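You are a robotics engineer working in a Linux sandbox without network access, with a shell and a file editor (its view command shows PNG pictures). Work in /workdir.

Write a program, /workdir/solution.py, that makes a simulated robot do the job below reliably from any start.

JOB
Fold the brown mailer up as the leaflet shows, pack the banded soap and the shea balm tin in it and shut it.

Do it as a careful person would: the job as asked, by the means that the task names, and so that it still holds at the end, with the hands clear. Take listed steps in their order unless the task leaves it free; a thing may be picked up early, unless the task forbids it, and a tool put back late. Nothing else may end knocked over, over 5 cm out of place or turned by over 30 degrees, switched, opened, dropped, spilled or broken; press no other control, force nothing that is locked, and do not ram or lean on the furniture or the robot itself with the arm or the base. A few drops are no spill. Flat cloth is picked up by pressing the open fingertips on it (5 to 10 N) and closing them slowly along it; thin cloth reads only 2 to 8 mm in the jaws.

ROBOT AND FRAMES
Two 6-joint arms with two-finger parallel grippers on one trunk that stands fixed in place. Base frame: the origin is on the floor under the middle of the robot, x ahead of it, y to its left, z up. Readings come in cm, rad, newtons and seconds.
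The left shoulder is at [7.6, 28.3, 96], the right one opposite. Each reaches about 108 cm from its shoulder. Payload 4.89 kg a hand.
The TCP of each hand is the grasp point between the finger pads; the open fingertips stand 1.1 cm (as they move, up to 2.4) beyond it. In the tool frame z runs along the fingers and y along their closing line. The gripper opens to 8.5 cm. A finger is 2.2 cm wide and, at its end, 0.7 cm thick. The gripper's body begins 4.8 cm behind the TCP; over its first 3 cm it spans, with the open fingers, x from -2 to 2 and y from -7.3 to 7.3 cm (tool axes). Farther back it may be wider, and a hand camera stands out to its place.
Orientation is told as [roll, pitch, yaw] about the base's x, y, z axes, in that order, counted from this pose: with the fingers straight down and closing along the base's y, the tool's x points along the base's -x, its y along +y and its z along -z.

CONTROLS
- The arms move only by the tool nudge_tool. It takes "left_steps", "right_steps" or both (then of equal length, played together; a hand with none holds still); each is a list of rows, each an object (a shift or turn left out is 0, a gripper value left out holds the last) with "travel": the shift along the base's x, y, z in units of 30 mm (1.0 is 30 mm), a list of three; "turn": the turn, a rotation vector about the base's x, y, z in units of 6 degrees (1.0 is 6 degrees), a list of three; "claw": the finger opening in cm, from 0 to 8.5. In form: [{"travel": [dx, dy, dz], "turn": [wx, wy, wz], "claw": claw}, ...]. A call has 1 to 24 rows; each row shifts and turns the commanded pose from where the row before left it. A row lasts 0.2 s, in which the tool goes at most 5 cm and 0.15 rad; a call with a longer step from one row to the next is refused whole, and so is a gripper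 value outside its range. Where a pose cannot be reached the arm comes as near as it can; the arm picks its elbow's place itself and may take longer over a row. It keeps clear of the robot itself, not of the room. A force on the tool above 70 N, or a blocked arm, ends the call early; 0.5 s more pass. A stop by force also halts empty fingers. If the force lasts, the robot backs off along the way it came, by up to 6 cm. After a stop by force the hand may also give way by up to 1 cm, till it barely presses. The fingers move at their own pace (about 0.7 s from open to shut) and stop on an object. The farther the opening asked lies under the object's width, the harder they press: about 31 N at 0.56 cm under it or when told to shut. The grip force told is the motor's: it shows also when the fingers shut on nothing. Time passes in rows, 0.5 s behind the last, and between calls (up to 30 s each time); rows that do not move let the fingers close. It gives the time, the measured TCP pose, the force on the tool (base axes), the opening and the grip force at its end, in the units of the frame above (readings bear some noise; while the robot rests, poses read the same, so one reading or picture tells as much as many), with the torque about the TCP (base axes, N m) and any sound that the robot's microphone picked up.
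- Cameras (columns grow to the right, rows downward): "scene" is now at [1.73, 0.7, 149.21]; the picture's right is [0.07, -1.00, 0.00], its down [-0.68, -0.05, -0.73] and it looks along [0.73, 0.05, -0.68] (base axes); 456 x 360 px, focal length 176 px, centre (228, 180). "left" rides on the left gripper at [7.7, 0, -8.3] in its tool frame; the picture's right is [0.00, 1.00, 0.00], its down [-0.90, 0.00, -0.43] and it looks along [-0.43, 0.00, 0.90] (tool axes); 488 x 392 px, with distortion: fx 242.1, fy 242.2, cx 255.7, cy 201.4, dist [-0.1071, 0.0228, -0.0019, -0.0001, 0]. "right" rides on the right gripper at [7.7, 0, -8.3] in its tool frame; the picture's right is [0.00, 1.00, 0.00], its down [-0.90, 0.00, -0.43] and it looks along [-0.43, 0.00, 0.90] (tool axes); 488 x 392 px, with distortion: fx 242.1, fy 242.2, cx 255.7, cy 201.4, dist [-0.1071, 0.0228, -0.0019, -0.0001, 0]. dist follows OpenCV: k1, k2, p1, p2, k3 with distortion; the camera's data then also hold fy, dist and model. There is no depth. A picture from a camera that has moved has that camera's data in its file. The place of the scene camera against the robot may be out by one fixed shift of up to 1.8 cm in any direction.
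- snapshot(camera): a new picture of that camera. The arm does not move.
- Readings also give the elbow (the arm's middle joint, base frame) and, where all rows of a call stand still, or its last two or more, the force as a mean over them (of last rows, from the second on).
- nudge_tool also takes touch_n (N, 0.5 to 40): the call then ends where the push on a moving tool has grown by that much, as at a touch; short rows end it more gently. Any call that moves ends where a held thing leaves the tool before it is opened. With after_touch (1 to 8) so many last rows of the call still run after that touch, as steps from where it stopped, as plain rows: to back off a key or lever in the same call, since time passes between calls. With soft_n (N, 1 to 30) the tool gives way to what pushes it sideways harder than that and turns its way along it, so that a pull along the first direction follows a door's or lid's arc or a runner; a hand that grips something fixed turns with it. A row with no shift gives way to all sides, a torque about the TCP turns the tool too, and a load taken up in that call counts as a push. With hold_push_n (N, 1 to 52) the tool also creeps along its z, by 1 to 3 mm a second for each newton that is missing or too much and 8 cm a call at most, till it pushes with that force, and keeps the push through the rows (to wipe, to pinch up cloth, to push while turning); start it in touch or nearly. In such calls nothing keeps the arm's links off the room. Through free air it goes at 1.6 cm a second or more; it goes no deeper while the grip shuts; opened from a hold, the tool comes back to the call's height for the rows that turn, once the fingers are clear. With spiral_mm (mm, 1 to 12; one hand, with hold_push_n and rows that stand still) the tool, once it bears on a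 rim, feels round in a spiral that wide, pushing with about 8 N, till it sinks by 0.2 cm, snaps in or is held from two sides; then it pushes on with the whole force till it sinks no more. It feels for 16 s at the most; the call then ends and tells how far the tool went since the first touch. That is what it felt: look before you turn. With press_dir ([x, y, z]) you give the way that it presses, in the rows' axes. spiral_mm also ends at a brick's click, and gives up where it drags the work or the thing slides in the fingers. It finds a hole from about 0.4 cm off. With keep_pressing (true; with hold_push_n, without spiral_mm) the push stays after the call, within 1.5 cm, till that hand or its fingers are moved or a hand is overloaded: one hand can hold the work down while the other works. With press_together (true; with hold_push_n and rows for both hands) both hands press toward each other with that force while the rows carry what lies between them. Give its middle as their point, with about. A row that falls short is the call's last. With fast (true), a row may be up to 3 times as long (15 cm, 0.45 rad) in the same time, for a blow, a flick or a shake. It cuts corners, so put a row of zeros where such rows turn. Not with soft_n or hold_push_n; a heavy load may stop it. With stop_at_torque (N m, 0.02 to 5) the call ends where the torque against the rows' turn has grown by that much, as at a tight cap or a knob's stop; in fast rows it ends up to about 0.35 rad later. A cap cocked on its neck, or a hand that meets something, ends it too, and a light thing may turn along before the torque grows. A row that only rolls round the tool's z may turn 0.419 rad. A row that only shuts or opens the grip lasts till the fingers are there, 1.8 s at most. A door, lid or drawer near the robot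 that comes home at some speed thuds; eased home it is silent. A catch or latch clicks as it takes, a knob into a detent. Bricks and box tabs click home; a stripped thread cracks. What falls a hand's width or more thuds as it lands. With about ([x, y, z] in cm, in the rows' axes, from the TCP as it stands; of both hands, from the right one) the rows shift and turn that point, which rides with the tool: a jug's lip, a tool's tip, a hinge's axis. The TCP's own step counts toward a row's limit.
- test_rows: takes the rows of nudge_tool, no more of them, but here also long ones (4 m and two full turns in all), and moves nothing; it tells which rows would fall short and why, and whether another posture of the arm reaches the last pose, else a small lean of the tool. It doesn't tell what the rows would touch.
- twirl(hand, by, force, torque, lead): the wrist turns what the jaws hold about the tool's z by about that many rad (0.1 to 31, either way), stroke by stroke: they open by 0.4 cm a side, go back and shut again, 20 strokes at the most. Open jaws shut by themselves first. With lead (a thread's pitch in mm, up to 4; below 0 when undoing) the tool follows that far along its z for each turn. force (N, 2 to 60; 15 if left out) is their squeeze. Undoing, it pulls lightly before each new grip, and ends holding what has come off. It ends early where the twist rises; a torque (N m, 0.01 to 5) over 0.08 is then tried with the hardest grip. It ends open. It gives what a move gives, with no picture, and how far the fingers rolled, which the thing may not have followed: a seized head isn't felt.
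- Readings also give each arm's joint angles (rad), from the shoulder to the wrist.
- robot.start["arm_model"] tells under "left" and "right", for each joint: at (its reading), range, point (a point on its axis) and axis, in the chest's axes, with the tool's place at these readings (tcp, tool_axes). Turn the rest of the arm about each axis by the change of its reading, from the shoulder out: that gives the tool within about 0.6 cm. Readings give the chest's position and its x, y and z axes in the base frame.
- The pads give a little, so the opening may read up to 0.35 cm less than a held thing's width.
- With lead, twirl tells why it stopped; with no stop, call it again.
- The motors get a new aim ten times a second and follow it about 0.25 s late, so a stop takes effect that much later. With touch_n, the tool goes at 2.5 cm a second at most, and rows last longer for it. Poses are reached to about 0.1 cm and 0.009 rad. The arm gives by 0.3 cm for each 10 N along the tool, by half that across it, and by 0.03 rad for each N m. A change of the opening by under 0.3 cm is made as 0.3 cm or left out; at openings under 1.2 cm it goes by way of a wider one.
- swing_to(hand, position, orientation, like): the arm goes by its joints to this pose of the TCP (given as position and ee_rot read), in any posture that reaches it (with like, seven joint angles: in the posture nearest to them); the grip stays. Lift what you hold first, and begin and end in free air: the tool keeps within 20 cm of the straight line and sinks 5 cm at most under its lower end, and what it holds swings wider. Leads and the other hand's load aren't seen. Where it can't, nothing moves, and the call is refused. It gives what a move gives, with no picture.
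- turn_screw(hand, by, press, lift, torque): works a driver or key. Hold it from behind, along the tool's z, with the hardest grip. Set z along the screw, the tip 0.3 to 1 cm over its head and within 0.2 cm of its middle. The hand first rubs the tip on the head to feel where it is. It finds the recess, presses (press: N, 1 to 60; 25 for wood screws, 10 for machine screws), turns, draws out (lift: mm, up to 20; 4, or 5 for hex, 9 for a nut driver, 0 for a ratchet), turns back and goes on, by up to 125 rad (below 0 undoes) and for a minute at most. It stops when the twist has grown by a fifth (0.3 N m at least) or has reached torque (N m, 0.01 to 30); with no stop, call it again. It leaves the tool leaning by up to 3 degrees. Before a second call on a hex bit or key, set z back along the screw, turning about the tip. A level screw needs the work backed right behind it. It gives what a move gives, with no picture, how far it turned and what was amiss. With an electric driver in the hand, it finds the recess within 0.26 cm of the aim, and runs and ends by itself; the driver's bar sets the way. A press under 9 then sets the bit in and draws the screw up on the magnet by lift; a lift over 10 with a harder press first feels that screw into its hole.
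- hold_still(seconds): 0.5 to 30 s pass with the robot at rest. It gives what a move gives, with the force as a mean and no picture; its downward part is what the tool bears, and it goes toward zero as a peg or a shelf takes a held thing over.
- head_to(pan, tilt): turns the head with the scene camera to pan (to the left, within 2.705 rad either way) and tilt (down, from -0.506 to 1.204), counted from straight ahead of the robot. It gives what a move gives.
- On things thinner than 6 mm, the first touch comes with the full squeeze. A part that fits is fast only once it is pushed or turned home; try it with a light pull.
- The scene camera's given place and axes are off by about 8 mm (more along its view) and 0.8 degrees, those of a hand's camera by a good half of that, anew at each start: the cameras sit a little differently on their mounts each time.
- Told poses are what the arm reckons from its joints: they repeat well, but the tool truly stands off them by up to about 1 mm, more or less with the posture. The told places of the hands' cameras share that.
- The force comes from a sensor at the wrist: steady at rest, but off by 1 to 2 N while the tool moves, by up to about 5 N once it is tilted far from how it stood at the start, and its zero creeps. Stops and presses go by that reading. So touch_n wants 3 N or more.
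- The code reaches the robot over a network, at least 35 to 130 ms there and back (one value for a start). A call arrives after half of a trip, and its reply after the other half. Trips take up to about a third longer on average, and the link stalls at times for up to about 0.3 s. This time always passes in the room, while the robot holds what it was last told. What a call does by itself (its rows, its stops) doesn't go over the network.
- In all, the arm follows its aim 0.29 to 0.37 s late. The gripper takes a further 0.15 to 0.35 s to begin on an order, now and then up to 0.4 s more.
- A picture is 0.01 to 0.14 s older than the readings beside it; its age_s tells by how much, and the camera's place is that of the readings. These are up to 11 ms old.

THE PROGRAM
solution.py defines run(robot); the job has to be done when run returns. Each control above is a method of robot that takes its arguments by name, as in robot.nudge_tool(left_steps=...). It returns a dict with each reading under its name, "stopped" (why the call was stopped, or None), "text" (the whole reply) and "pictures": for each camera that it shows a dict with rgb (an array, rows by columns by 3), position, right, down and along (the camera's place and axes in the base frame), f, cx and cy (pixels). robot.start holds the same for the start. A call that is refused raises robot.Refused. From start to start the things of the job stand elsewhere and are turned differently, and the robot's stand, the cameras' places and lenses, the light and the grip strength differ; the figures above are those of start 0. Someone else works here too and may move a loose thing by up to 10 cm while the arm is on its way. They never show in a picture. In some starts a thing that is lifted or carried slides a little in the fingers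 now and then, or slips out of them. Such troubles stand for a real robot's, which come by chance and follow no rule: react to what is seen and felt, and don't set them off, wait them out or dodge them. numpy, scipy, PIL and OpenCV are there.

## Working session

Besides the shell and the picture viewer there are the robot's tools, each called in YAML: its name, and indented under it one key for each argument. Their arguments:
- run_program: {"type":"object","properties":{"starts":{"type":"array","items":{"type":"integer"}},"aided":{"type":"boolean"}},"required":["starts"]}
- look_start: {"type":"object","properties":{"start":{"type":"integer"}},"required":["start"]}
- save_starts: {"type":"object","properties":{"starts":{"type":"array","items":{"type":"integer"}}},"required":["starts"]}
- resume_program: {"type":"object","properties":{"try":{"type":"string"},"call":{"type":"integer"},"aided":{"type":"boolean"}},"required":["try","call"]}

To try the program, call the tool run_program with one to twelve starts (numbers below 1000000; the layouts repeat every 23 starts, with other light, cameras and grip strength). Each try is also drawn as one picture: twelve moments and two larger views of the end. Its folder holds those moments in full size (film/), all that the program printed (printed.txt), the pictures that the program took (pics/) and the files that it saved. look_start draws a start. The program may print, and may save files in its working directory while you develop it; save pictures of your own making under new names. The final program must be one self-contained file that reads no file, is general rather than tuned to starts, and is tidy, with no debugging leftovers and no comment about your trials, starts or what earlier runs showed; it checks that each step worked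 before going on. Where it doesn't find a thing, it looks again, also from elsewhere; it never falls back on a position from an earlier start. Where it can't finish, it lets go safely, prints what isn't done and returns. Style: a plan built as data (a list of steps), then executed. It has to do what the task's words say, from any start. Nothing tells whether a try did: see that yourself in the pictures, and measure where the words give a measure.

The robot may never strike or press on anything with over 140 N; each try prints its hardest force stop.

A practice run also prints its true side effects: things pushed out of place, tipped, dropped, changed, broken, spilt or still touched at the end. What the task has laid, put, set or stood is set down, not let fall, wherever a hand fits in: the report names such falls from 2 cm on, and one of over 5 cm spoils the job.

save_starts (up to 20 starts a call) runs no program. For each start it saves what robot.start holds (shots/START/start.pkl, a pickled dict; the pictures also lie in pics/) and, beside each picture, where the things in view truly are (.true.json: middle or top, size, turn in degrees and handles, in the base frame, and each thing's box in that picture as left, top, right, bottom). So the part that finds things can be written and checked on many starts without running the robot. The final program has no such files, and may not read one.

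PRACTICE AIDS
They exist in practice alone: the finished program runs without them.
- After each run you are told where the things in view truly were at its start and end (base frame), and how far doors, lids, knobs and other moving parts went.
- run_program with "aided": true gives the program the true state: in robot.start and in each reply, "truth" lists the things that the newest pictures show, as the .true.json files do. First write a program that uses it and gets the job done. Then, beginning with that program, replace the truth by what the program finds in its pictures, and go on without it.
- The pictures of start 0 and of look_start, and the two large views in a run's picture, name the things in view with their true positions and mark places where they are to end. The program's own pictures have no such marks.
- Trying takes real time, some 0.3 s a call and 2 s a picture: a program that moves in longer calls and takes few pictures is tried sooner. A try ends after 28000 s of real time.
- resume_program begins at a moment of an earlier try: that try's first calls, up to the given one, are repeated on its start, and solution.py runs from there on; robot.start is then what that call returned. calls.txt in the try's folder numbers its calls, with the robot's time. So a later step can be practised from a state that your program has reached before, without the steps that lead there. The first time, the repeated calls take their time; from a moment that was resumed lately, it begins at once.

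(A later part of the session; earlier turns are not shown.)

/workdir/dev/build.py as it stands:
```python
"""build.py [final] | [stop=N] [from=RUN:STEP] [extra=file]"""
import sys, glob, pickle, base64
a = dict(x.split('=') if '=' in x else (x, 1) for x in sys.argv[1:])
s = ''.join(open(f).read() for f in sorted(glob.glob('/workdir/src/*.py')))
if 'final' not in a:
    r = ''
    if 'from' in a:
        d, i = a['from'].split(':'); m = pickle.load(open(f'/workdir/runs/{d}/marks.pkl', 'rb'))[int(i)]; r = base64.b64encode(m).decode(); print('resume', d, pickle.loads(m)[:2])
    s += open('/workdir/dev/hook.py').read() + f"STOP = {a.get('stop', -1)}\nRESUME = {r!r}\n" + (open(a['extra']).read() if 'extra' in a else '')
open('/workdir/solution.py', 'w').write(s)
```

```bash
cd /workdir && diff -r bak/src_055 src | head -400
```

```text
diff -r bak/src_055/a_geometry.py src/a_geometry.py
171a172
>     outer = (SIDE_HINGE, WALL_HINGE), (TOP_HINGE, WALL_HINGE)
183c184
<         panels["outer", side] = along("base", side, (SIDE_HINGE, WALL_HINGE), (TOP_HINGE, WALL_HINGE))
---
>         panels["outer", side] = along("base", side, *outer)
diff -r bak/src_055/b_vision.py src/b_vision.py
23c23,24
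<             [vec((-1.35, -2.5), (1.35, -2.5), (1.35, 2.5), (-1.35, 2.5))], 2.0, 0.2, range(0, 180, 3))
---
>             [vec((-1.35, -2.5), (1.35, -2.5), (1.35, 2.5), (-1.35, 2.5))],
>             2.0, 0.2, range(0, 180, 3))
109c110,111
<         _, score, _, (column, row) = cv2.minMaxLoc(cv2.matchTemplate(evidence, stencil, cv2.TM_CCORR))
---
>         scores = cv2.matchTemplate(evidence, stencil, cv2.TM_CCORR)
>         _, score, _, (column, row) = cv2.minMaxLoc(scores)
155c157,158
<             eye = (np.linalg.inv(placing(state) @ folding(name, state)) @ picture.camera(state))[:3, 3]
---
>             unfolding = np.linalg.inv(placing(state) @ folding(name, state))
>             eye = apply(unfolding, picture.camera(state)[:3, 3])
159d161
<         self.owners = [name for name, points in self.points.items() for _ in points]
174c176,177
<         share = np.clip(2 * tint / np.maximum(tint[:, :4].mean(axis=1, keepdims=True), 0.01) - 0.5, 0, 1)
---
>         tint /= np.maximum(tint[:, :4].mean(axis=1, keepdims=True), 0.01)
>         share = np.clip(2 * tint - 0.5, 0, 1)
186,189c189,191
<     def agreement(self, state, names=PANELS):
<         """The share of these panels' visible outline that lies where a state has it."""
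<         asked = self.visible & [owner in names for owner in self.owners]
<         return (asked & self.found & (abs(self.misses(state)) < 2.5)).sum() / max(asked.sum(), 8)
---
>     def agreement(self, state):
>         """The share of the visible outline that lies where a state has it."""
>         return (self.found & (abs(self.misses(state)) < 2.5)).sum() / max(self.visible.sum(), 8)
238c240
<     """For each row of a grid, how far along it darker grey before it meets lighter grey after it."""
---
>     """For each row of a grid, the share of it along which darker grey gives way to lighter."""
253,254c255,256
<         contrast = np.mean([brightening(each, apply(frame, grid), state) for each in pictures], axis=0)
<         contrast = np.convolve(contrast, np.ones(3) / 3, "same")
---
>         contrasts = [brightening(picture, apply(frame, grid), state) for picture in pictures]
>         contrast = np.convolve(np.mean(contrasts, axis=0), np.ones(3) / 3, "same")
diff -r bak/src_055/c_arms.py src/c_arms.py
65c65
<         """A pose, leaned about its tip if it lies a little too far from the shoulder or too near."""
---
>         """A pose, leaned about its tip if it is a little too far from the shoulder or too near."""
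83c83,84
<             axes = turn(unit(normal), share * tilt)[:3, :3] @ start.axes @ turn(Z, share * roll)[:3, :3]
---
>             rolled = start.axes @ turn(Z, share * roll)[:3, :3]
>             axes = turn(unit(normal), share * tilt)[:3, :3] @ rolled
diff -r bak/src_055/d_job.py src/d_job.py
54,55c54,55
<         ways = {self.hands[side]: [pose.via(self.frame) for pose in way] for side, way in ways.items()}
<         return self.arms.move(ways, **options)
---
>         return self.arms.move({self.hands[side]: [pose.via(self.frame) for pose in way]
>                                for side, way in ways.items()}, **options)
75c75,76
<         start, view = self.arms.aim[hand], self.arms.viewpoint(hand, target, distance, camera_side, least_tilt)
---
>         start = self.arms.aim[hand]
>         view = self.arms.viewpoint(hand, target, distance, camera_side, least_tilt)
130c131,132
<     job.state = dict(zip("xyz", best.place), yaw=best.yaw, handedness=1 if job.near == "left" else -1)
---
>     handedness = 1 if job.near == "left" else -1
>     job.state = dict(zip("xyz", best.place), yaw=best.yaw, handedness=handedness)
207c209,210
<         cost = span(ways).max() + 0.15 * abs(x) + 5 * cramp + 2 * max(yaw - bearing(ways[0]) - 128, 0)
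---
>         twist = max(yaw - bearing(ways[0]) - 128, 0)
>         cost = span(ways).max() + 0.15 * abs(x) + 5 * cramp + 2 * twist
275,276c278,279
<         apart = span(spots[:, None] - spots) > ITEM_SPACING
<         cost += 0.5 * np.where(apart, cost, np.inf).min(axis=1).clip(max=60)
---
>         spaced = span(spots[:, None] - spots) > ITEM_SPACING
>         cost += 0.5 * np.where(spaced, cost, np.inf).min(axis=1).clip(max=60)
356,357c359,361
<     require(sight_item(job, item, job.arms.snap(job.near), find.place, 5)
<             and span(job.items[item.name].place - find.place) < 0.7, item.name + " is gripped askew")
---
>     sighted = sight_item(job, item, job.arms.snap(job.near), find.place, 5)
>     offset = span(job.items[item.name].place - find.place)
>     require(sighted and offset < 0.7, item.name + " is gripped askew")
379a384,387
>     """Move an item to a spot, turned so that the arm is at ease there."""
>     def unease(pose):
>         return strain(job, pose) + abs(job.arms.posture(job.near, pose).roll - roll) / 100
> 
384,385c392
<                 for angle in range(-120, 121, 10)),
<                key=lambda pose: strain(job, pose) + abs(job.arms.posture(job.near, pose).roll - roll) / 100)
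---
>                 for angle in range(-120, 121, 10)), key=unease)
392c399,400
<     require(sight_item(job, item, job.arms.snap(job.near), spot, 3), item.name + " is not where it was put")
---
>     sighted = sight_item(job, item, job.arms.snap(job.near), spot, 3)
>     require(sighted, item.name + " is not where it was put")
419c427
<     """Set an item down in its half of the mailer. The hand leans so that it clears the side wall."""
---
>     """Set an item down in its half of the mailer. The hand leans to clear the side wall."""
464,469d471
<     pushes = possible_pushes()
<     notches, pivots, angles, lengths = map(np.array, zip(*pushes))
<     turns = np.exp(1j * angles)
<     now = np.linalg.inv(job.table) @ job.frame
<     place, facing = complex(*now[:2, 3]), complex(*now[:2, 0])
< 
471a474
>         aside = np.maximum(abs(offset.real) - 1.5, 0)
473c476
<         return np.sqrt((offset.imag / 0.6) ** 2 + (twist / 3) ** 2 + np.maximum(abs(offset.real) - 1.5, 0) ** 2)
---
>         return np.sqrt(aside ** 2 + (offset.imag / 0.6) ** 2 + (twist / 3) ** 2)
474a478,483
>     def gap_to(item):
>         centre = complex(*job.on_table(job.items[item.name].place)[:2])
>         return abs(outlines - centre).min(axis=1) - item.radius - 1
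> 
>     now = np.linalg.inv(job.table) @ job.frame
>     place, facing = complex(*now[:2, 3]), complex(*now[:2, 0])
477c486,490
<     places, facings = place + pivots * (1 - turns) * facing, facing * turns
---
>     pushes = possible_pushes()
>     notches, pivots, angles, lengths = map(np.array, zip(*pushes))
>     turns = np.exp(1j * angles)
>     shifts = pivots * (1 - turns)
>     places, facings = place + shifts * facing, facing * turns
479c492
<     second = miss(places[:, None] + pivots * (1 - turns) * facings[:, None], facings[:, None] * turns)
---
>     second = miss(places[:, None] + shifts * facings[:, None], facings[:, None] * turns)
483c496,498
<     gaps = [places.imag - 3.5, 10 * ((place + facing * notches).imag - 1.3), 39 - outlines.imag.max(axis=1),
---
>     gaps = [places.imag - 3.5,
>             10 * ((place + facing * notches).imag - 1.3),
>             39 - outlines.imag.max(axis=1),
487,489c502
<     gaps = [abs(outlines - job.on_table(job.items[item.name].place) @ (1, 1j, 0)).min(axis=1) - item.radius - 1
<             for item in ITEMS]
<     best = np.argmin(cost - 10 * np.minimum(gaps, 0).sum(axis=0))
---
>     best = np.argmin(cost - 10 * np.minimum([gap_to(item) for item in ITEMS], 0).sum(axis=0))
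diff -r bak/src_055/e_folds.py src/e_folds.py
6c6,7
<     require(abs(job.width(side) - layers * CARD) < 0.12 + 0.08 * layers, "the fingers missed the card")
---
>     error = abs(job.width(side) - layers * CARD)
>     require(error < 0.12 + 0.08 * layers, "the fingers missed the card")
93,94c94,96
<     """See that folds stand at these angles. The near camera also measures the mailer's place anew."""
<     picture = job.look_at_mailer((3 * side, 1, 6), 38, 270 + round_by * side, side=side, least_tilt=least_tilt)
---
>     """See that folds stand at these angles. The near camera also measures the mailer's place."""
>     picture = job.look_at_mailer((3 * side, 1, 6), 38, 270 + round_by * side,
>                                  side=side, least_tilt=least_tilt)
97c99,100
<     require(Edges(picture, state, 3).agreement(state) > 0.4, "the mailer does not look as it should")
---
>     agreement = Edges(picture, state, 3).agreement(state)
>     require(agreement > 0.4, "the mailer does not look as it should")
126c129
<         pose = Pose(vec(-11, 16.3, CARD / 2), pointing(heading(-twist), heading(camera_side - twist)))
---
>         axes = pointing(heading(-twist), heading(camera_side - twist))
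128c131,132
<         pose = pose.backed(-1.5).via(folding(("wing", NEAR), {"back": angle, ("wing", NEAR): wing}))
---
>         fold = folding(("wing", NEAR), {"back": angle, ("wing", NEAR): wing})
>         pose = Pose(on_wing, axes).backed(-1.5).via(fold)
130a135
>     on_wing = vec(-11, 16.3, CARD / 2)
136c141
<     lever, wing_lever = job.on_table(apply(job.frame, vec(point, (-11, 16.3, 0))))[:, 1]
---
>     lever, wing_lever = job.on_table(apply(job.frame, vec(point, on_wing)))[:, 1]
143c148,149
<     job.move_both({FAR: [toe.moved(0, 0, 0.2), toe.moved(0, 0, 1.5)], NEAR: [fork(0)] * 2}, stride=0.5)
---
>     job.move_both({FAR: [toe.moved(0, 0, 0.2), toe.moved(0, 0, 1.5)], NEAR: [fork(0)] * 2},
>                   stride=0.5)
166c172
<     job.move(NEAR, [finger(angle) for angle in sweep(177, 80, 12.2)] + [finger(80).moved(-12, 3, 5)])
---
>     job.move(NEAR, [*map(finger, sweep(177, 80, 12.2)), finger(80).moved(-12, 3, 5)])
169,170c175,177
<                    NEAR: [Pose(vec(-19, 7, 12), leaning(165, 35, 165)), Pose(vec(-22, -2, 16), leaning(200, 30, 200))]})
<     job.state.update({"lid": -8, ("wing", NEAR): 8, ("back ear", NEAR): -44, ("back ear", FAR): -44})
---
>                    NEAR: [Pose(vec(-19, 7, 12), leaning(165, 35, 165)),
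>                           Pose(vec(-22, -2, 16), leaning(200, 30, 200))]})
>     job.state.update({"lid": -8, ("wing", NEAR): 8, **{("back ear", side): -44 for side in SIDES}})
182c189,190
<     job.move(FAR, [finger(0).moved(*offset) for offset in ((2, -3.6, 4), (2, -3.5, -1.2), (0, 0, -1.2))])
---
>     way_in = (2, -3.6, 4), (2, -3.5, -1.2), (0, 0, -1.2)
>     job.move(FAR, [finger(0).moved(*offset) for offset in way_in])
197c205,206
<         way_in = [finger(start, gap=2).moved(*offset) for offset in ((6, -1, 5), (4.5, 0.5, 2), (0, 0, 0))]
---
>         ready = finger(start, gap=2)
>         way_in = [ready.moved(6, -1, 5), ready.moved(4.5, 0.5, 2), ready]
202c211,212
<     confirm(job, side, {("front ear", side): 90, ("back ear", side): 90, "back": 88}, leeway=30, round_by=85)
---
>     square = {("front ear", side): 90, ("back ear", side): 90, "back": 88}
>     confirm(job, side, square, leeway=30, round_by=85)
229c239
<     job.work_side(side, [lifting(angle) for angle in sweep(90, 45, 15)] + [jaws(21, 9.5, 50), jaws(23, 3, 50)])
---
>     job.work_side(side, [*map(lifting, sweep(90, 45, 15)), jaws(21, 9.5, 50), jaws(23, 3, 50)])
233c243,244
<     job.work_side(side, [jaws(9, 3.8, 0, 3.5)] * 2 + [jaws(9, z, 0, 3.1) for z in (2.8, 2.2, 1.6, 1.1)])
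---
>     sinking = [jaws(9, z, 0, 3.1) for z in (2.8, 2.2, 1.6, 1.1)]
>     job.work_side(side, [jaws(9, 3.8, 0, 3.5)] * 2 + sinking)
270,271c281,282
<     job.work_side(side, [jaws(3.5 * cos(angle), 3.5 * sin(angle) - 0.7) for angle in sweep(0, 90, 15)]
<                   + [jaws(out, 2.8) for out in sweep(-0.7, -2.8, 0.71)])
---
>     arc = [jaws(3.5 * cos(angle), 3.5 * sin(angle) - 0.7) for angle in sweep(0, 90, 15)]
>     job.work_side(side, arc + [jaws(out, 2.8) for out in sweep(-0.7, -2.8, 0.71)])
274c285,286
<     job.work_side(side, [jaws(out, 2.8) for out in (*[-2.8] * 4, -1.5, 0, 3, 6, 9)] + [jaws(11, 10)])
---
>     way_out = [jaws(out, 2.8) for out in (-1.5, 0, 3, 6, 9)]
>     job.work_side(side, [jaws(-2.8, 2.8)] * 4 + way_out + [jaws(11, 10)])
284,285c296,297
<     lid = job.state["lid"]
<     jaws = grip(lid, 0).opened(6)
---
>     start, bent, relaxed = (job.state["lid"], job.state.get("tuck", 0)), (-52, 108), (-25, 62)
>     jaws = grip(*start).opened(6)
287c299
<     job.move(NEAR, [grip(lid, 0)] * 6)
---
>     job.move(NEAR, [grip(*start)] * 6)
289c301
<     job.move(NEAR, [grip(lid + share * (-52 - lid), share * 108) for share in sweep(0, 1, 0.07)])
---
>     job.move(NEAR, [grip(*angles) for angles in np.linspace(start, bent, 16)])
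291,292c303,304
<     job.move(NEAR, [grip(-25 - 27 * share, 62 + 46 * share) for share in sweep(1, 0, 0.2)])
<     jaws = grip(-25, 62).opened(4)
---
>     job.move(NEAR, [grip(*angles) for angles in np.linspace(bent, relaxed, 6)])
>     jaws = grip(*relaxed).opened(4)
320c332,333
<     job.move(NEAR, [jaws(lid, 6, 10) for lid in sweep(90, 75, 3)] + [jaws(75, 6, 10).moved(-4, 0, 9)])
---
>     way_out = [jaws(lid, 6, 10) for lid in sweep(90, 75, 3)]
>     job.move(NEAR, way_out + [way_out[-1].moved(-4, 0, 9)])
diff -r bak/src_055/f_plan.py src/f_plan.py
40c40
<     Step("fold the tuck flap", fold_tuck),
---
>     Step("fold the tuck flap", fold_tuck, tries=2, regain=refind_mailer),
```

```bash
cd /workdir && python3 dev/build.py final && wc -l solution.py && sed -n 1,520p solution.py
```

```text
1626 solution.py
"""Fold the brown mailer, pack the banded soap and the shea balm tin in it and shut it.

Lengths are in cm and angles in degrees. Folds are written in the mailer's frame: the origin lies
under the middle of its base, v runs toward the lid, z up, and u from the side of the NEAR hand,
which has the shorter way to the work, to the side of the FAR hand.
"""
import re
from contextlib import suppress
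from itertools import product
from typing import Callable, NamedTuple

import cv2
import numpy as np
from scipy.optimize import least_squares
from scipy.spatial import KDTree
from scipy.spatial.transform import Rotation


class Trouble(Exception):
    """A step did not come out as it should."""


def require(condition, complaint):
    if not condition:
        raise Trouble(complaint)


# ---------------------------------------------------------------- geometry

X, Y, Z = np.eye(3)
NEAR, FAR = SIDES = (-1, 1)


def vec(*values):
    return np.array(values, float)


def unit(vectors):
    return vectors / (np.linalg.norm(vectors, axis=-1, keepdims=True) + 1e-12)


def sin(angle):
    return np.sin(np.radians(angle))


def cos(angle):
    return np.cos(np.radians(angle))


def heading(angle):
    return vec(cos(angle), sin(angle), 0)


def bearing(vector):
    return np.degrees(np.arctan2(vector[1], vector[0]))


def span(vectors):
    """Level length."""
    return np.hypot(vectors[..., 0], vectors[..., 1])


def sweep(start, end, step):
    """Even values from start to end, at most step apart."""
    return np.linspace(start, end, int(np.ceil(abs(end - start) / step)) + 1)


def shift(*offset):
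    matrix = np.eye(4)
    matrix[:3, 3] = offset
    return matrix


def turn(axis, angle, centre=np.zeros(3)):
    matrix = np.eye(4)
    matrix[:3, :3] = cv2.Rodrigues(np.radians(angle) * axis)[0]
    matrix[:3, 3] = centre - matrix[:3, :3] @ centre
    return matrix


def part_of(change, share):
    """A share of a level shift and turn."""
    return shift(*share * change[:3, 3]) @ turn(Z, share * bearing(change[:, 0]))


def apart(frame, other):
    """How far two level frames differ, at the length of a finger from their origins."""
    change = np.linalg.inv(frame) @ other
    return span(change[:3, 3]) + abs(bearing(change[:, 0])) / 8


def mirror(side):
    return np.diag([side, 1.0, 1.0, 1.0])


def apply(matrix, points):
    return points @ matrix[:3, :3].T + matrix[:3, 3]


def pointing(along, camera_side):
    """Tool axes from the way the fingers point and the side the camera is on."""
    return np.column_stack([camera_side, np.cross(along, camera_side), along])


def leaning(toward, tilt, camera_side):
    """Tool axes of a hand that points down, with its wrist leaning toward a bearing."""
    return turn(heading(toward + 90), tilt)[:3, :3] @ pointing(-Z, heading(camera_side))


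def finger_overhang(claw):
    """How far the fingertips stand beyond the TCP at this opening."""
    return np.sqrt(5.7 ** 2 - (claw / 2 - 0.6) ** 2) - 3.28


class Pose(NamedTuple):
    """A hand: the point midway between its fingertips, its tool axes and its opening."""
    tip: np.ndarray
    axes: np.ndarray
    claw: float = 0.0

    @property
    def tcp(self):
        return self.tip - finger_overhang(self.claw) * self.axes[:, 2]

    def via(self, matrix):
        handedness = np.sign(np.linalg.det(matrix))
        axes = matrix[:3, :3] @ self.axes * [1, handedness, 1]
        return Pose(apply(matrix, self.tip), axes, self.claw)

    def moved(self, *offset):
        return self._replace(tip=self.tip + offset)

    def backed(self, distance):
        return self.moved(*-distance * self.axes[:, 2])

    def opened(self, claw):
        """Another opening, with the tips kept in place."""
        return self._replace(claw=claw)

    def gaping(self, claw):
        """Another opening, with the TCP kept in place."""
        return self.opened(claw).backed(finger_overhang(self.claw) - finger_overhang(claw))


# ---------------------------------------------------------------- the mailer's cut

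CARD = 0.3
WALL_HINGE, WALL_END = 5.15, 10.95
TUCK_HINGE, TUCK_END = 20.9, 25.9
SIDE_HINGE, TOP_HINGE, INNER_HINGE, SIDE_END = 8.8, 14.6, 15.25, 20.75
EAR_HINGE, EAR_END = 8.5, 13.1
WING_HINGE, WING_END = 7.7, 12.45


class Panel(NamedTuple):
    """A piece of card. Its hinge joins its first and last corner; outward points away from it."""
    parent: object
    outward: np.ndarray
    corners: np.ndarray


def cut_panels():
    def across(parent, outward, *half):
        return Panel(parent, outward, vec(*half, *[(-u, v) for u, v in half[::-1]]))

    def along(parent, side, *half):
        return flap(parent, side, 1, *half, *[(u, -v) for u, v in half[::-1]])

    def flap(parent, side, end, *corners):
        return Panel(parent, side * X, vec(*corners) * [side, end])

    outer = (SIDE_HINGE, WALL_HINGE), (TOP_HINGE, WALL_HINGE)
    ear = (EAR_HINGE, 5.45), (EAR_END, 5.45), (EAR_END, 9.15), (10.6, 10.6), (EAR_HINGE, 10.6)
    wing = ((WING_HINGE, 11.1), (9.75, 12.0), (11.35, 13.5), (WING_END, 15.4), (WING_END, 18.4),
            (WING_HINGE, 20.1))
    panels = {
        "base": across(None, Y, (SIDE_HINGE, -WALL_HINGE), (SIDE_HINGE, WALL_HINGE)),
        "front": across("base", -Y, (EAR_HINGE, -WALL_HINGE), (EAR_HINGE, -WALL_END)),
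        "back": across("base", Y, (EAR_HINGE, WALL_HINGE), (EAR_HINGE, WALL_END)),
        "lid": across("back", Y, (WING_HINGE, WALL_END), (WING_HINGE, TUCK_HINGE)),
        "tuck": across("lid", Y, (7.15, TUCK_HINGE), (7.15, 24.1), (6.6, 25.35), (5.35, TUCK_END)),
    }
    for side in SIDES:
        panels["outer", side] = along("base", side, *outer)
        panels["top", side] = along(("outer", side), side, (TOP_HINGE, 4.8), (INNER_HINGE, 4.8))
        panels["inner", side] = along(("top", side), side, (INNER_HINGE, 4.8), (SIDE_END, 4.55))
        panels["front ear", side] = flap("front", side, -1, *ear)
        panels["back ear", side] = flap("back", side, 1, *ear)
        panels["wing", side] = flap("lid", side, 1, *wing)
    return panels


PANELS = cut_panels()


def lifted(points, height):
    return np.insert(points, 2, height, axis=-1)


def folding(name, angles):
    """What the folds do to a panel of the flat blank."""
    parent, outward, corners = PANELS[name]
    if parent is None:
        return np.eye(4)
    hinge = vec(outward[1], -outward[0], 0)
    return folding(parent, angles) @ turn(hinge, angles.get(name, 0), vec(*corners[0], CARD / 2))


def placing(state):
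    """From the mailer's frame to the robot's. A state holds its place and its folds' angles."""
    origin = shift(state["x"], state["y"], state["z"])
    return origin @ turn(Z, state["yaw"]) @ mirror(state["handedness"])


def rim_of(panel):
    """Points along a panel's edges other than its hinge, and the outward normals there."""
    points, normals = [], []
    corners = lifted(panel.corners, CARD / 2)
    for start, end in zip(corners, corners[1:]):
        normal = unit(np.cross(end - start, Z))
        normal *= np.sign(normal @ (start - corners.mean(axis=0)))
        for share in sweep(0, 1, 0.45 / span(end - start))[1:-1]:
            points.append(start + share * (end - start))
            normals.append(normal)
    return np.array(points), np.array(normals)


RIMS = {name: rim_of(panel) for name, panel in PANELS.items()}


# ---------------------------------------------------------------- seeing

MOUNT = tuple(("mount", axis) for axis in range(6))
PLACE = ("x", "y", "yaw")
DARK = -1.35


class Look(NamedTuple):
    """How a thing is told from above: a colour, the shape that bears it and that shape's height."""
    colour: tuple
    leeway: tuple
    polygons: list
    height: float
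    cell: float
    yaws: range


BLANK = Look((0.16, 0.235, -0.5), (0.09, 0.12, 0.6), [panel.corners for panel in PANELS.values()],
             CARD, 0.8, range(-180, 180, 4))
BAND = Look((-0.23, 0.25, -1.0), (0.17, 0.18, 1.25),
            [vec((-1.35, -2.5), (1.35, -2.5), (1.35, 2.5), (-1.35, 2.5))],
            2.0, 0.2, range(0, 180, 3))
LABEL = Look((0.28, 0.05, -0.6), (0.14, 0.1, 1.1),
             [vec(*[1.9 * heading(angle)[:2] for angle in range(0, 360, 20)])], 1.8, 0.2, range(1))


class Picture:
    """A picture in colours relative to white: log of red to green, green to blue, brightness.

    Unless the camera's colour cast is given, the brightest parts are taken to be white."""

    def __init__(self, shot, cast=None):
        self.shot = shot
        self.told = shift(*shot["position"])
        self.told[:3, :3] = np.column_stack([shot["right"], shot["down"], shot["along"]])
        logs = np.log(cv2.GaussianBlur(np.float32(shot["rgb"]), (0, 0), 0.7) + 6)
        red, green, blue = cv2.split(logs)
        colours = np.dstack([red - green, green - blue, green])
        white = np.median(colours[green >= np.percentile(green, 70)], axis=0)
        self.cast = cast or tuple(white[:2])
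        self.colours = colours - np.float32([*self.cast, white[2]])
        redness, yellowness, brightness = cv2.split(self.colours)
        brown = (redness > 0.08) & (yellowness > np.maximum(redness, 0.13))
        self.card = np.where(brown, 1, -1 * (brightness > -1))

    def camera(self, state):
        """The camera's place, corrected for how it sits on its mount."""
        error = vec(*[state.get(key, 0) for key in MOUNT])
        return self.told @ shift(*error[:3]) @ turn(unit(error[3:]), np.linalg.norm(error[3:]))

    def pixels(self, points, state):
        seen = apply(np.linalg.inv(self.camera(state)), points)
        x, y = np.moveaxis(np.clip(seen[..., :2] / np.maximum(seen[..., 2:], 0.1), -2, 2), -1, 0)
        k1, k2, p1, p2, k3 = self.shot.get("dist", np.zeros(5))
        r2 = x * x + y * y
        gain = 1 + r2 * (k1 + r2 * (k2 + r2 * k3)) + 2 * (p1 * y + p2 * x)
        column = self.shot["f"] * (x * gain + p2 * r2) + self.shot["cx"]
        row = self.shot.get("fy", self.shot["f"]) * (y * gain + p1 * r2) + self.shot["cy"]
        return np.stack([column, row], axis=-1)

    def at_pixels(self, pixels):
        """The colours at a table of pixels; all beyond the picture is dark."""
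        return cv2.remap(self.colours, np.float32(pixels), None, cv2.INTER_LINEAR,
                         borderValue=(0, 0, 2 * DARK))

    def at(self, points, state):
        return self.at_pixels(self.pixels(points, state))


def likeness(colours, look):
    return np.float32(np.exp(-(((colours - look.colour) / look.leeway) ** 4).sum(axis=-1)))


def level_mesh(xs, ys):
    return lifted(np.dstack(np.meshgrid(xs, ys)), 0)


def level_grid(centre, radius, cell):
    steps = cell * np.arange(-round(radius / cell), round(radius / cell) + 1)
    return centre + level_mesh(steps, steps)


def filled(shape, polygons, fineness=4):
    """How much of each pixel the polygons cover."""
    mask = np.zeros((shape[0] * fineness, shape[1] * fineness), np.uint8)
    for polygon in polygons:
        cv2.fillPoly(mask, [np.int32(np.round((polygon + 0.5) * fineness - 0.5))], 255)
    return np.float32(cv2.resize(mask, (shape[1], shape[0]), interpolation=cv2.INTER_AREA)) / 255


class Find(NamedTuple):
    score: float
    place: np.ndarray
    yaw: float


def search(picture, look, centre, radius, state):
    """The best match for a thing that lies within radius of centre; 1 is a perfect score."""
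    half = int(max(span(polygon).max() for polygon in look.polygons) / look.cell) + 7
    grid = level_grid(centre, radius + half * look.cell, look.cell)
    evidence = likeness(picture.at(grid + look.height * Z, state), look)
    finds = []
    for yaw in look.yaws:
        polygons = [polygon @ turn(Z, -yaw)[:2, :2] / look.cell + half for polygon in look.polygons]
        inside = filled((2 * half + 1,) * 2, polygons)
        around = cv2.dilate(inside, cv2.getStructuringElement(cv2.MORPH_ELLIPSE, (11, 11))) - inside
        stencil = inside / inside.sum() - around / around.sum()
        scores = cv2.matchTemplate(evidence, stencil, cv2.TM_CCORR)
        _, score, _, (column, row) = cv2.minMaxLoc(scores)
        finds.append(Find(score, grid[row + half, column + half], yaw))
    return max(finds, key=lambda find: find.score)


def silhouette(picture, state):
    frame = placing(state)
    polygons = [apply(frame @ folding(name, state), lifted(panel.corners, CARD / 2))
                for name, panel in PANELS.items()]
    return filled(picture.colours.shape, [picture.pixels(points, state) for points in polygons], 1)


def overlap(picture, state):
    """Of the pixels that the mailer would cover, how many more look like card than do not."""
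    return (silhouette(picture, state) * picture.card).sum()


def fit_roughly(picture, state, free):
    """Change the free entries of a state until the mailer covers what looks like card."""
    best = overlap(picture, state)
    for stride, key, sign in product((2, 2, 1, 1, 0.5, 0.5, 0.25), free, (-1, 1)):
        step = sign * stride * (1 if key in tuple("xyz") else 4)
        for _ in range(6):
            trial = {**state, key: state[key] + step}
            score = overlap(picture, trial)
            if score <= best + 5:
                break
            state, best = trial, score
    return state


def seen_angle(picture, state, fold):
    """The angle of a fold that suits the picture best; of equals, the nearest to the state's."""
    def score(angle):
        return overlap(picture, {**state, fold: angle}) - abs(angle - state[fold])

    return max(range(-48, 111, 3), key=score)


class Edges:
    """Where a picture shows the outline of the mailer, sought near where a state has it."""

    def __init__(self, picture, state, reach):
        self.picture = picture
        self.points, tangents = {}, {}
        for name, (points, normals) in RIMS.items():
            unfolding = np.linalg.inv(placing(state) @ folding(name, state))
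            eye = apply(unfolding, picture.camera(state)[:3, 3])
            far_face = np.sign(((eye - points) * normals).sum(axis=1)) * np.sign(eye[2])
            self.points[name] = points - np.outer(far_face, CARD / 2 * Z)
            tangents[name] = self.points[name] + 0.1 * np.cross(normals, Z)
        expected = self.project(self.points, state)
        self.normals = unit(self.project(tangents, state) - expected)[:, ::-1] * [1, -1]
        offsets = sweep(-reach - 2, reach + 2, 0.5)
        lines = np.float32(expected[:, None] + offsets[:, None] * self.normals[:, None])
        covered = cv2.remap(silhouette(picture, state), lines, None, cv2.INTER_LINEAR)
        sense = covered[:, offsets < -2.5].mean(axis=1) - covered[:, offsets > 2.5].mean(axis=1)
        self.normals *= np.sign(sense)[:, None]
        colours = picture.at_pixels(expected[:, None] + offsets[:, None] * self.normals[:, None])
        inner, outer = colours[:, :4].mean(axis=1), colours[:, -4:].mean(axis=1)
        self.visible = (abs(sense) > 0.9) & (np.minimum(inner, outer)[:, 2] > DARK)
        self.found = (self.visible & (span(inner - BLANK.colour) < 0.11) & (span(outer) < 0.11)
                      & (colours[..., 2].min(axis=1) > DARK - 0.3))
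        tint = np.exp(colours[..., 2] / 2) * colours[..., :2].sum(axis=-1)
        tint -= tint[:, -4:].mean(axis=1, keepdims=True)
        tint /= np.maximum(tint[:, :4].mean(axis=1, keepdims=True), 0.01)
        share = np.clip(2 * tint - 0.5, 0, 1)
        self.seen = expected + (offsets[0] - 0.25 + 0.5 * share.sum(axis=1))[:, None] * self.normals

    def project(self, points, state):
        frame = placing(state)
        placed = [apply(frame @ folding(name, state), points[name]) for name in points]
        return self.picture.pixels(np.vstack(placed), state)

    def misses(self, state):
        """By how many pixels the seen outline lies outside that of a state."""
        return ((self.seen - self.project(self.points, state)) * self.normals).sum(axis=1)

    def agreement(self, state):
        """The share of the visible outline that lies where a state has it."""
        return (self.found & (abs(self.misses(state)) < 2.5)).sum() / max(self.visible.sum(), 8)


def fit_finely(pictures, state, free):
    """Change the free entries of a state until the mailer's outline fits all the pictures."""
    before = vec(*[state.get(key, 0) for key in free])
    leeway = vec(*[0.15 if key in MOUNT else 3 for key in free])
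    values = before
    for reach in (8, 4, 3):
        outlines = [Edges(picture, state, reach) for picture in pictures]

        def errors(guess):
            trial = {**state, **dict(zip(free, guess))}
            misses = [edges.misses(trial)[edges.found] for edges in outlines]
            return np.concatenate([*misses, (guess - before) / leeway])

        values = least_squares(errors, values, loss="soft_l1", f_scale=0.7, max_nfev=15).x
        state = {**state, **dict(zip(free, values))}
    return state


def fit_mailer(picture, state, *variants):
    """Fit the mailer's place and its lid's angle to a picture.

    If they come out far from the state's, search widely, also with these other folds."""
    def coverage(trial):
        return overlap(picture, trial)

    def fitted(start):
        free = ("lid", *PLACE)
        return fit_finely([picture], fit_roughly(picture, start, free), free)

    fits = [fitted(state)]
    if apart(placing(state), placing(fits[0])) > 1.2 or abs(fits[0]["lid"] - state["lid"]) > 10:
        for folds in ({}, *variants):
            shifted = [{**state, **folds, "x": state["x"] + x, "y": state["y"] + y}
                       for x, y in product(range(-12, 13, 3), repeat=2)]
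            fits.append(fitted(fit_roughly(picture, max(shifted, key=coverage), PLACE)))
    return max(fits, key=lambda fit: coverage(fit) * Edges(picture, fit, 3).agreement(fit))


def has_moved(picture, state):
    """Whether a picture, even a close one, shows the mailer well off a state's place."""
    fit = fit_roughly(picture, state, PLACE)
    gain = overlap(picture, fit) - overlap(picture, state)
    return apart(placing(state), placing(fit)) > 2 and gain > 0.2 * overlap(picture, fit)


def brightening(picture, grid, state):
    """For each row of a grid, the share of it along which darker grey gives way to lighter."""
    colours = picture.at(grid, state)
    grey = (span(colours) < 0.1) & (colours[..., 2] > DARK)
    rise = np.clip(colours[4:, :, 2] - colours[:-4, :, 2], -0.12, 0.12) / 0.12
    return np.pad((rise * (grey[4:] & grey[:-4])).mean(axis=1), 2)


def find_table_edge(pictures, state, shoulders):
    """The table's frame: x runs along its front edge, y inward, z up from its top."""
    centre = placing(state)[:3, 3]
    depths = sweep(-32, 6, 0.2)
    grid = level_mesh(sweep(-40, 40, 0.5), depths)

    def best_line(yaw):
        frame = shift(*centre) @ turn(Z, yaw)
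        contrasts = [brightening(picture, apply(frame, grid), state) for picture in pictures]
        contrast = np.convolve(np.mean(contrasts, axis=0), np.ones(3) / 3, "same")
        contrast *= depths > apply(np.linalg.inv(frame), shoulders)[:, 1].max()
        return contrast.max(), yaw, frame @ shift(0, depths[contrast.argmax()], 0)

    yaw = state["yaw"]
    for leeway, step in ((65, 1), (1, 0.2)):
        lines = map(best_line, sweep(yaw - leeway, yaw + leeway, step))
        score, yaw, table = max(lines, key=lambda line: line[0])
    require(score > 0.12, "the table's edge is not to be seen")
    return table


def bare_room(picture, grid, state):
    """For each point of a level grid, the distance to the nearest that is not plain white."""
    colours = cv2.blur(picture.at(grid, state), (2, 2))
    ripple = cv2.morphologyEx(colours[..., 2], cv2.MORPH_GRADIENT, np.ones((3, 3)))
    bare = (span(colours) < 0.1) & (colours[..., 2] > -0.6) & (ripple < 0.12)
    bare = cv2.medianBlur(np.uint8(bare), 3)
    return cv2.distanceTransform(bare, cv2.DIST_L2, 5) * span(grid[0, 1] - grid[0, 0])


# ---------------------------------------------------------------- moving

HANDS = ("left", "right")
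HAND_DOWN = np.diag([-1.0, 1.0, -1.0])
HAND_CAMERA = vec(7.7, 0, -8.3)
CLEAR_SIGHT = vec(-sin(11), 0, cos(11))
ARM_LENGTH, ARM_OFFSET, WRIST_LINK, TOOL_LENGTH = 81.7, 13.4, 10.0, 24.2
ROLL_LIMIT, MOST_SLACK = 170, 63
ROWS_PER_CALL, ROW_TURN = 24, 8.0


class Posture(NamedTuple):
    """An arm at a pose: the reach it has left, its last joint's angle, and where its wrist is."""
    slack: float
    roll: float
    wrist: np.ndarray
```

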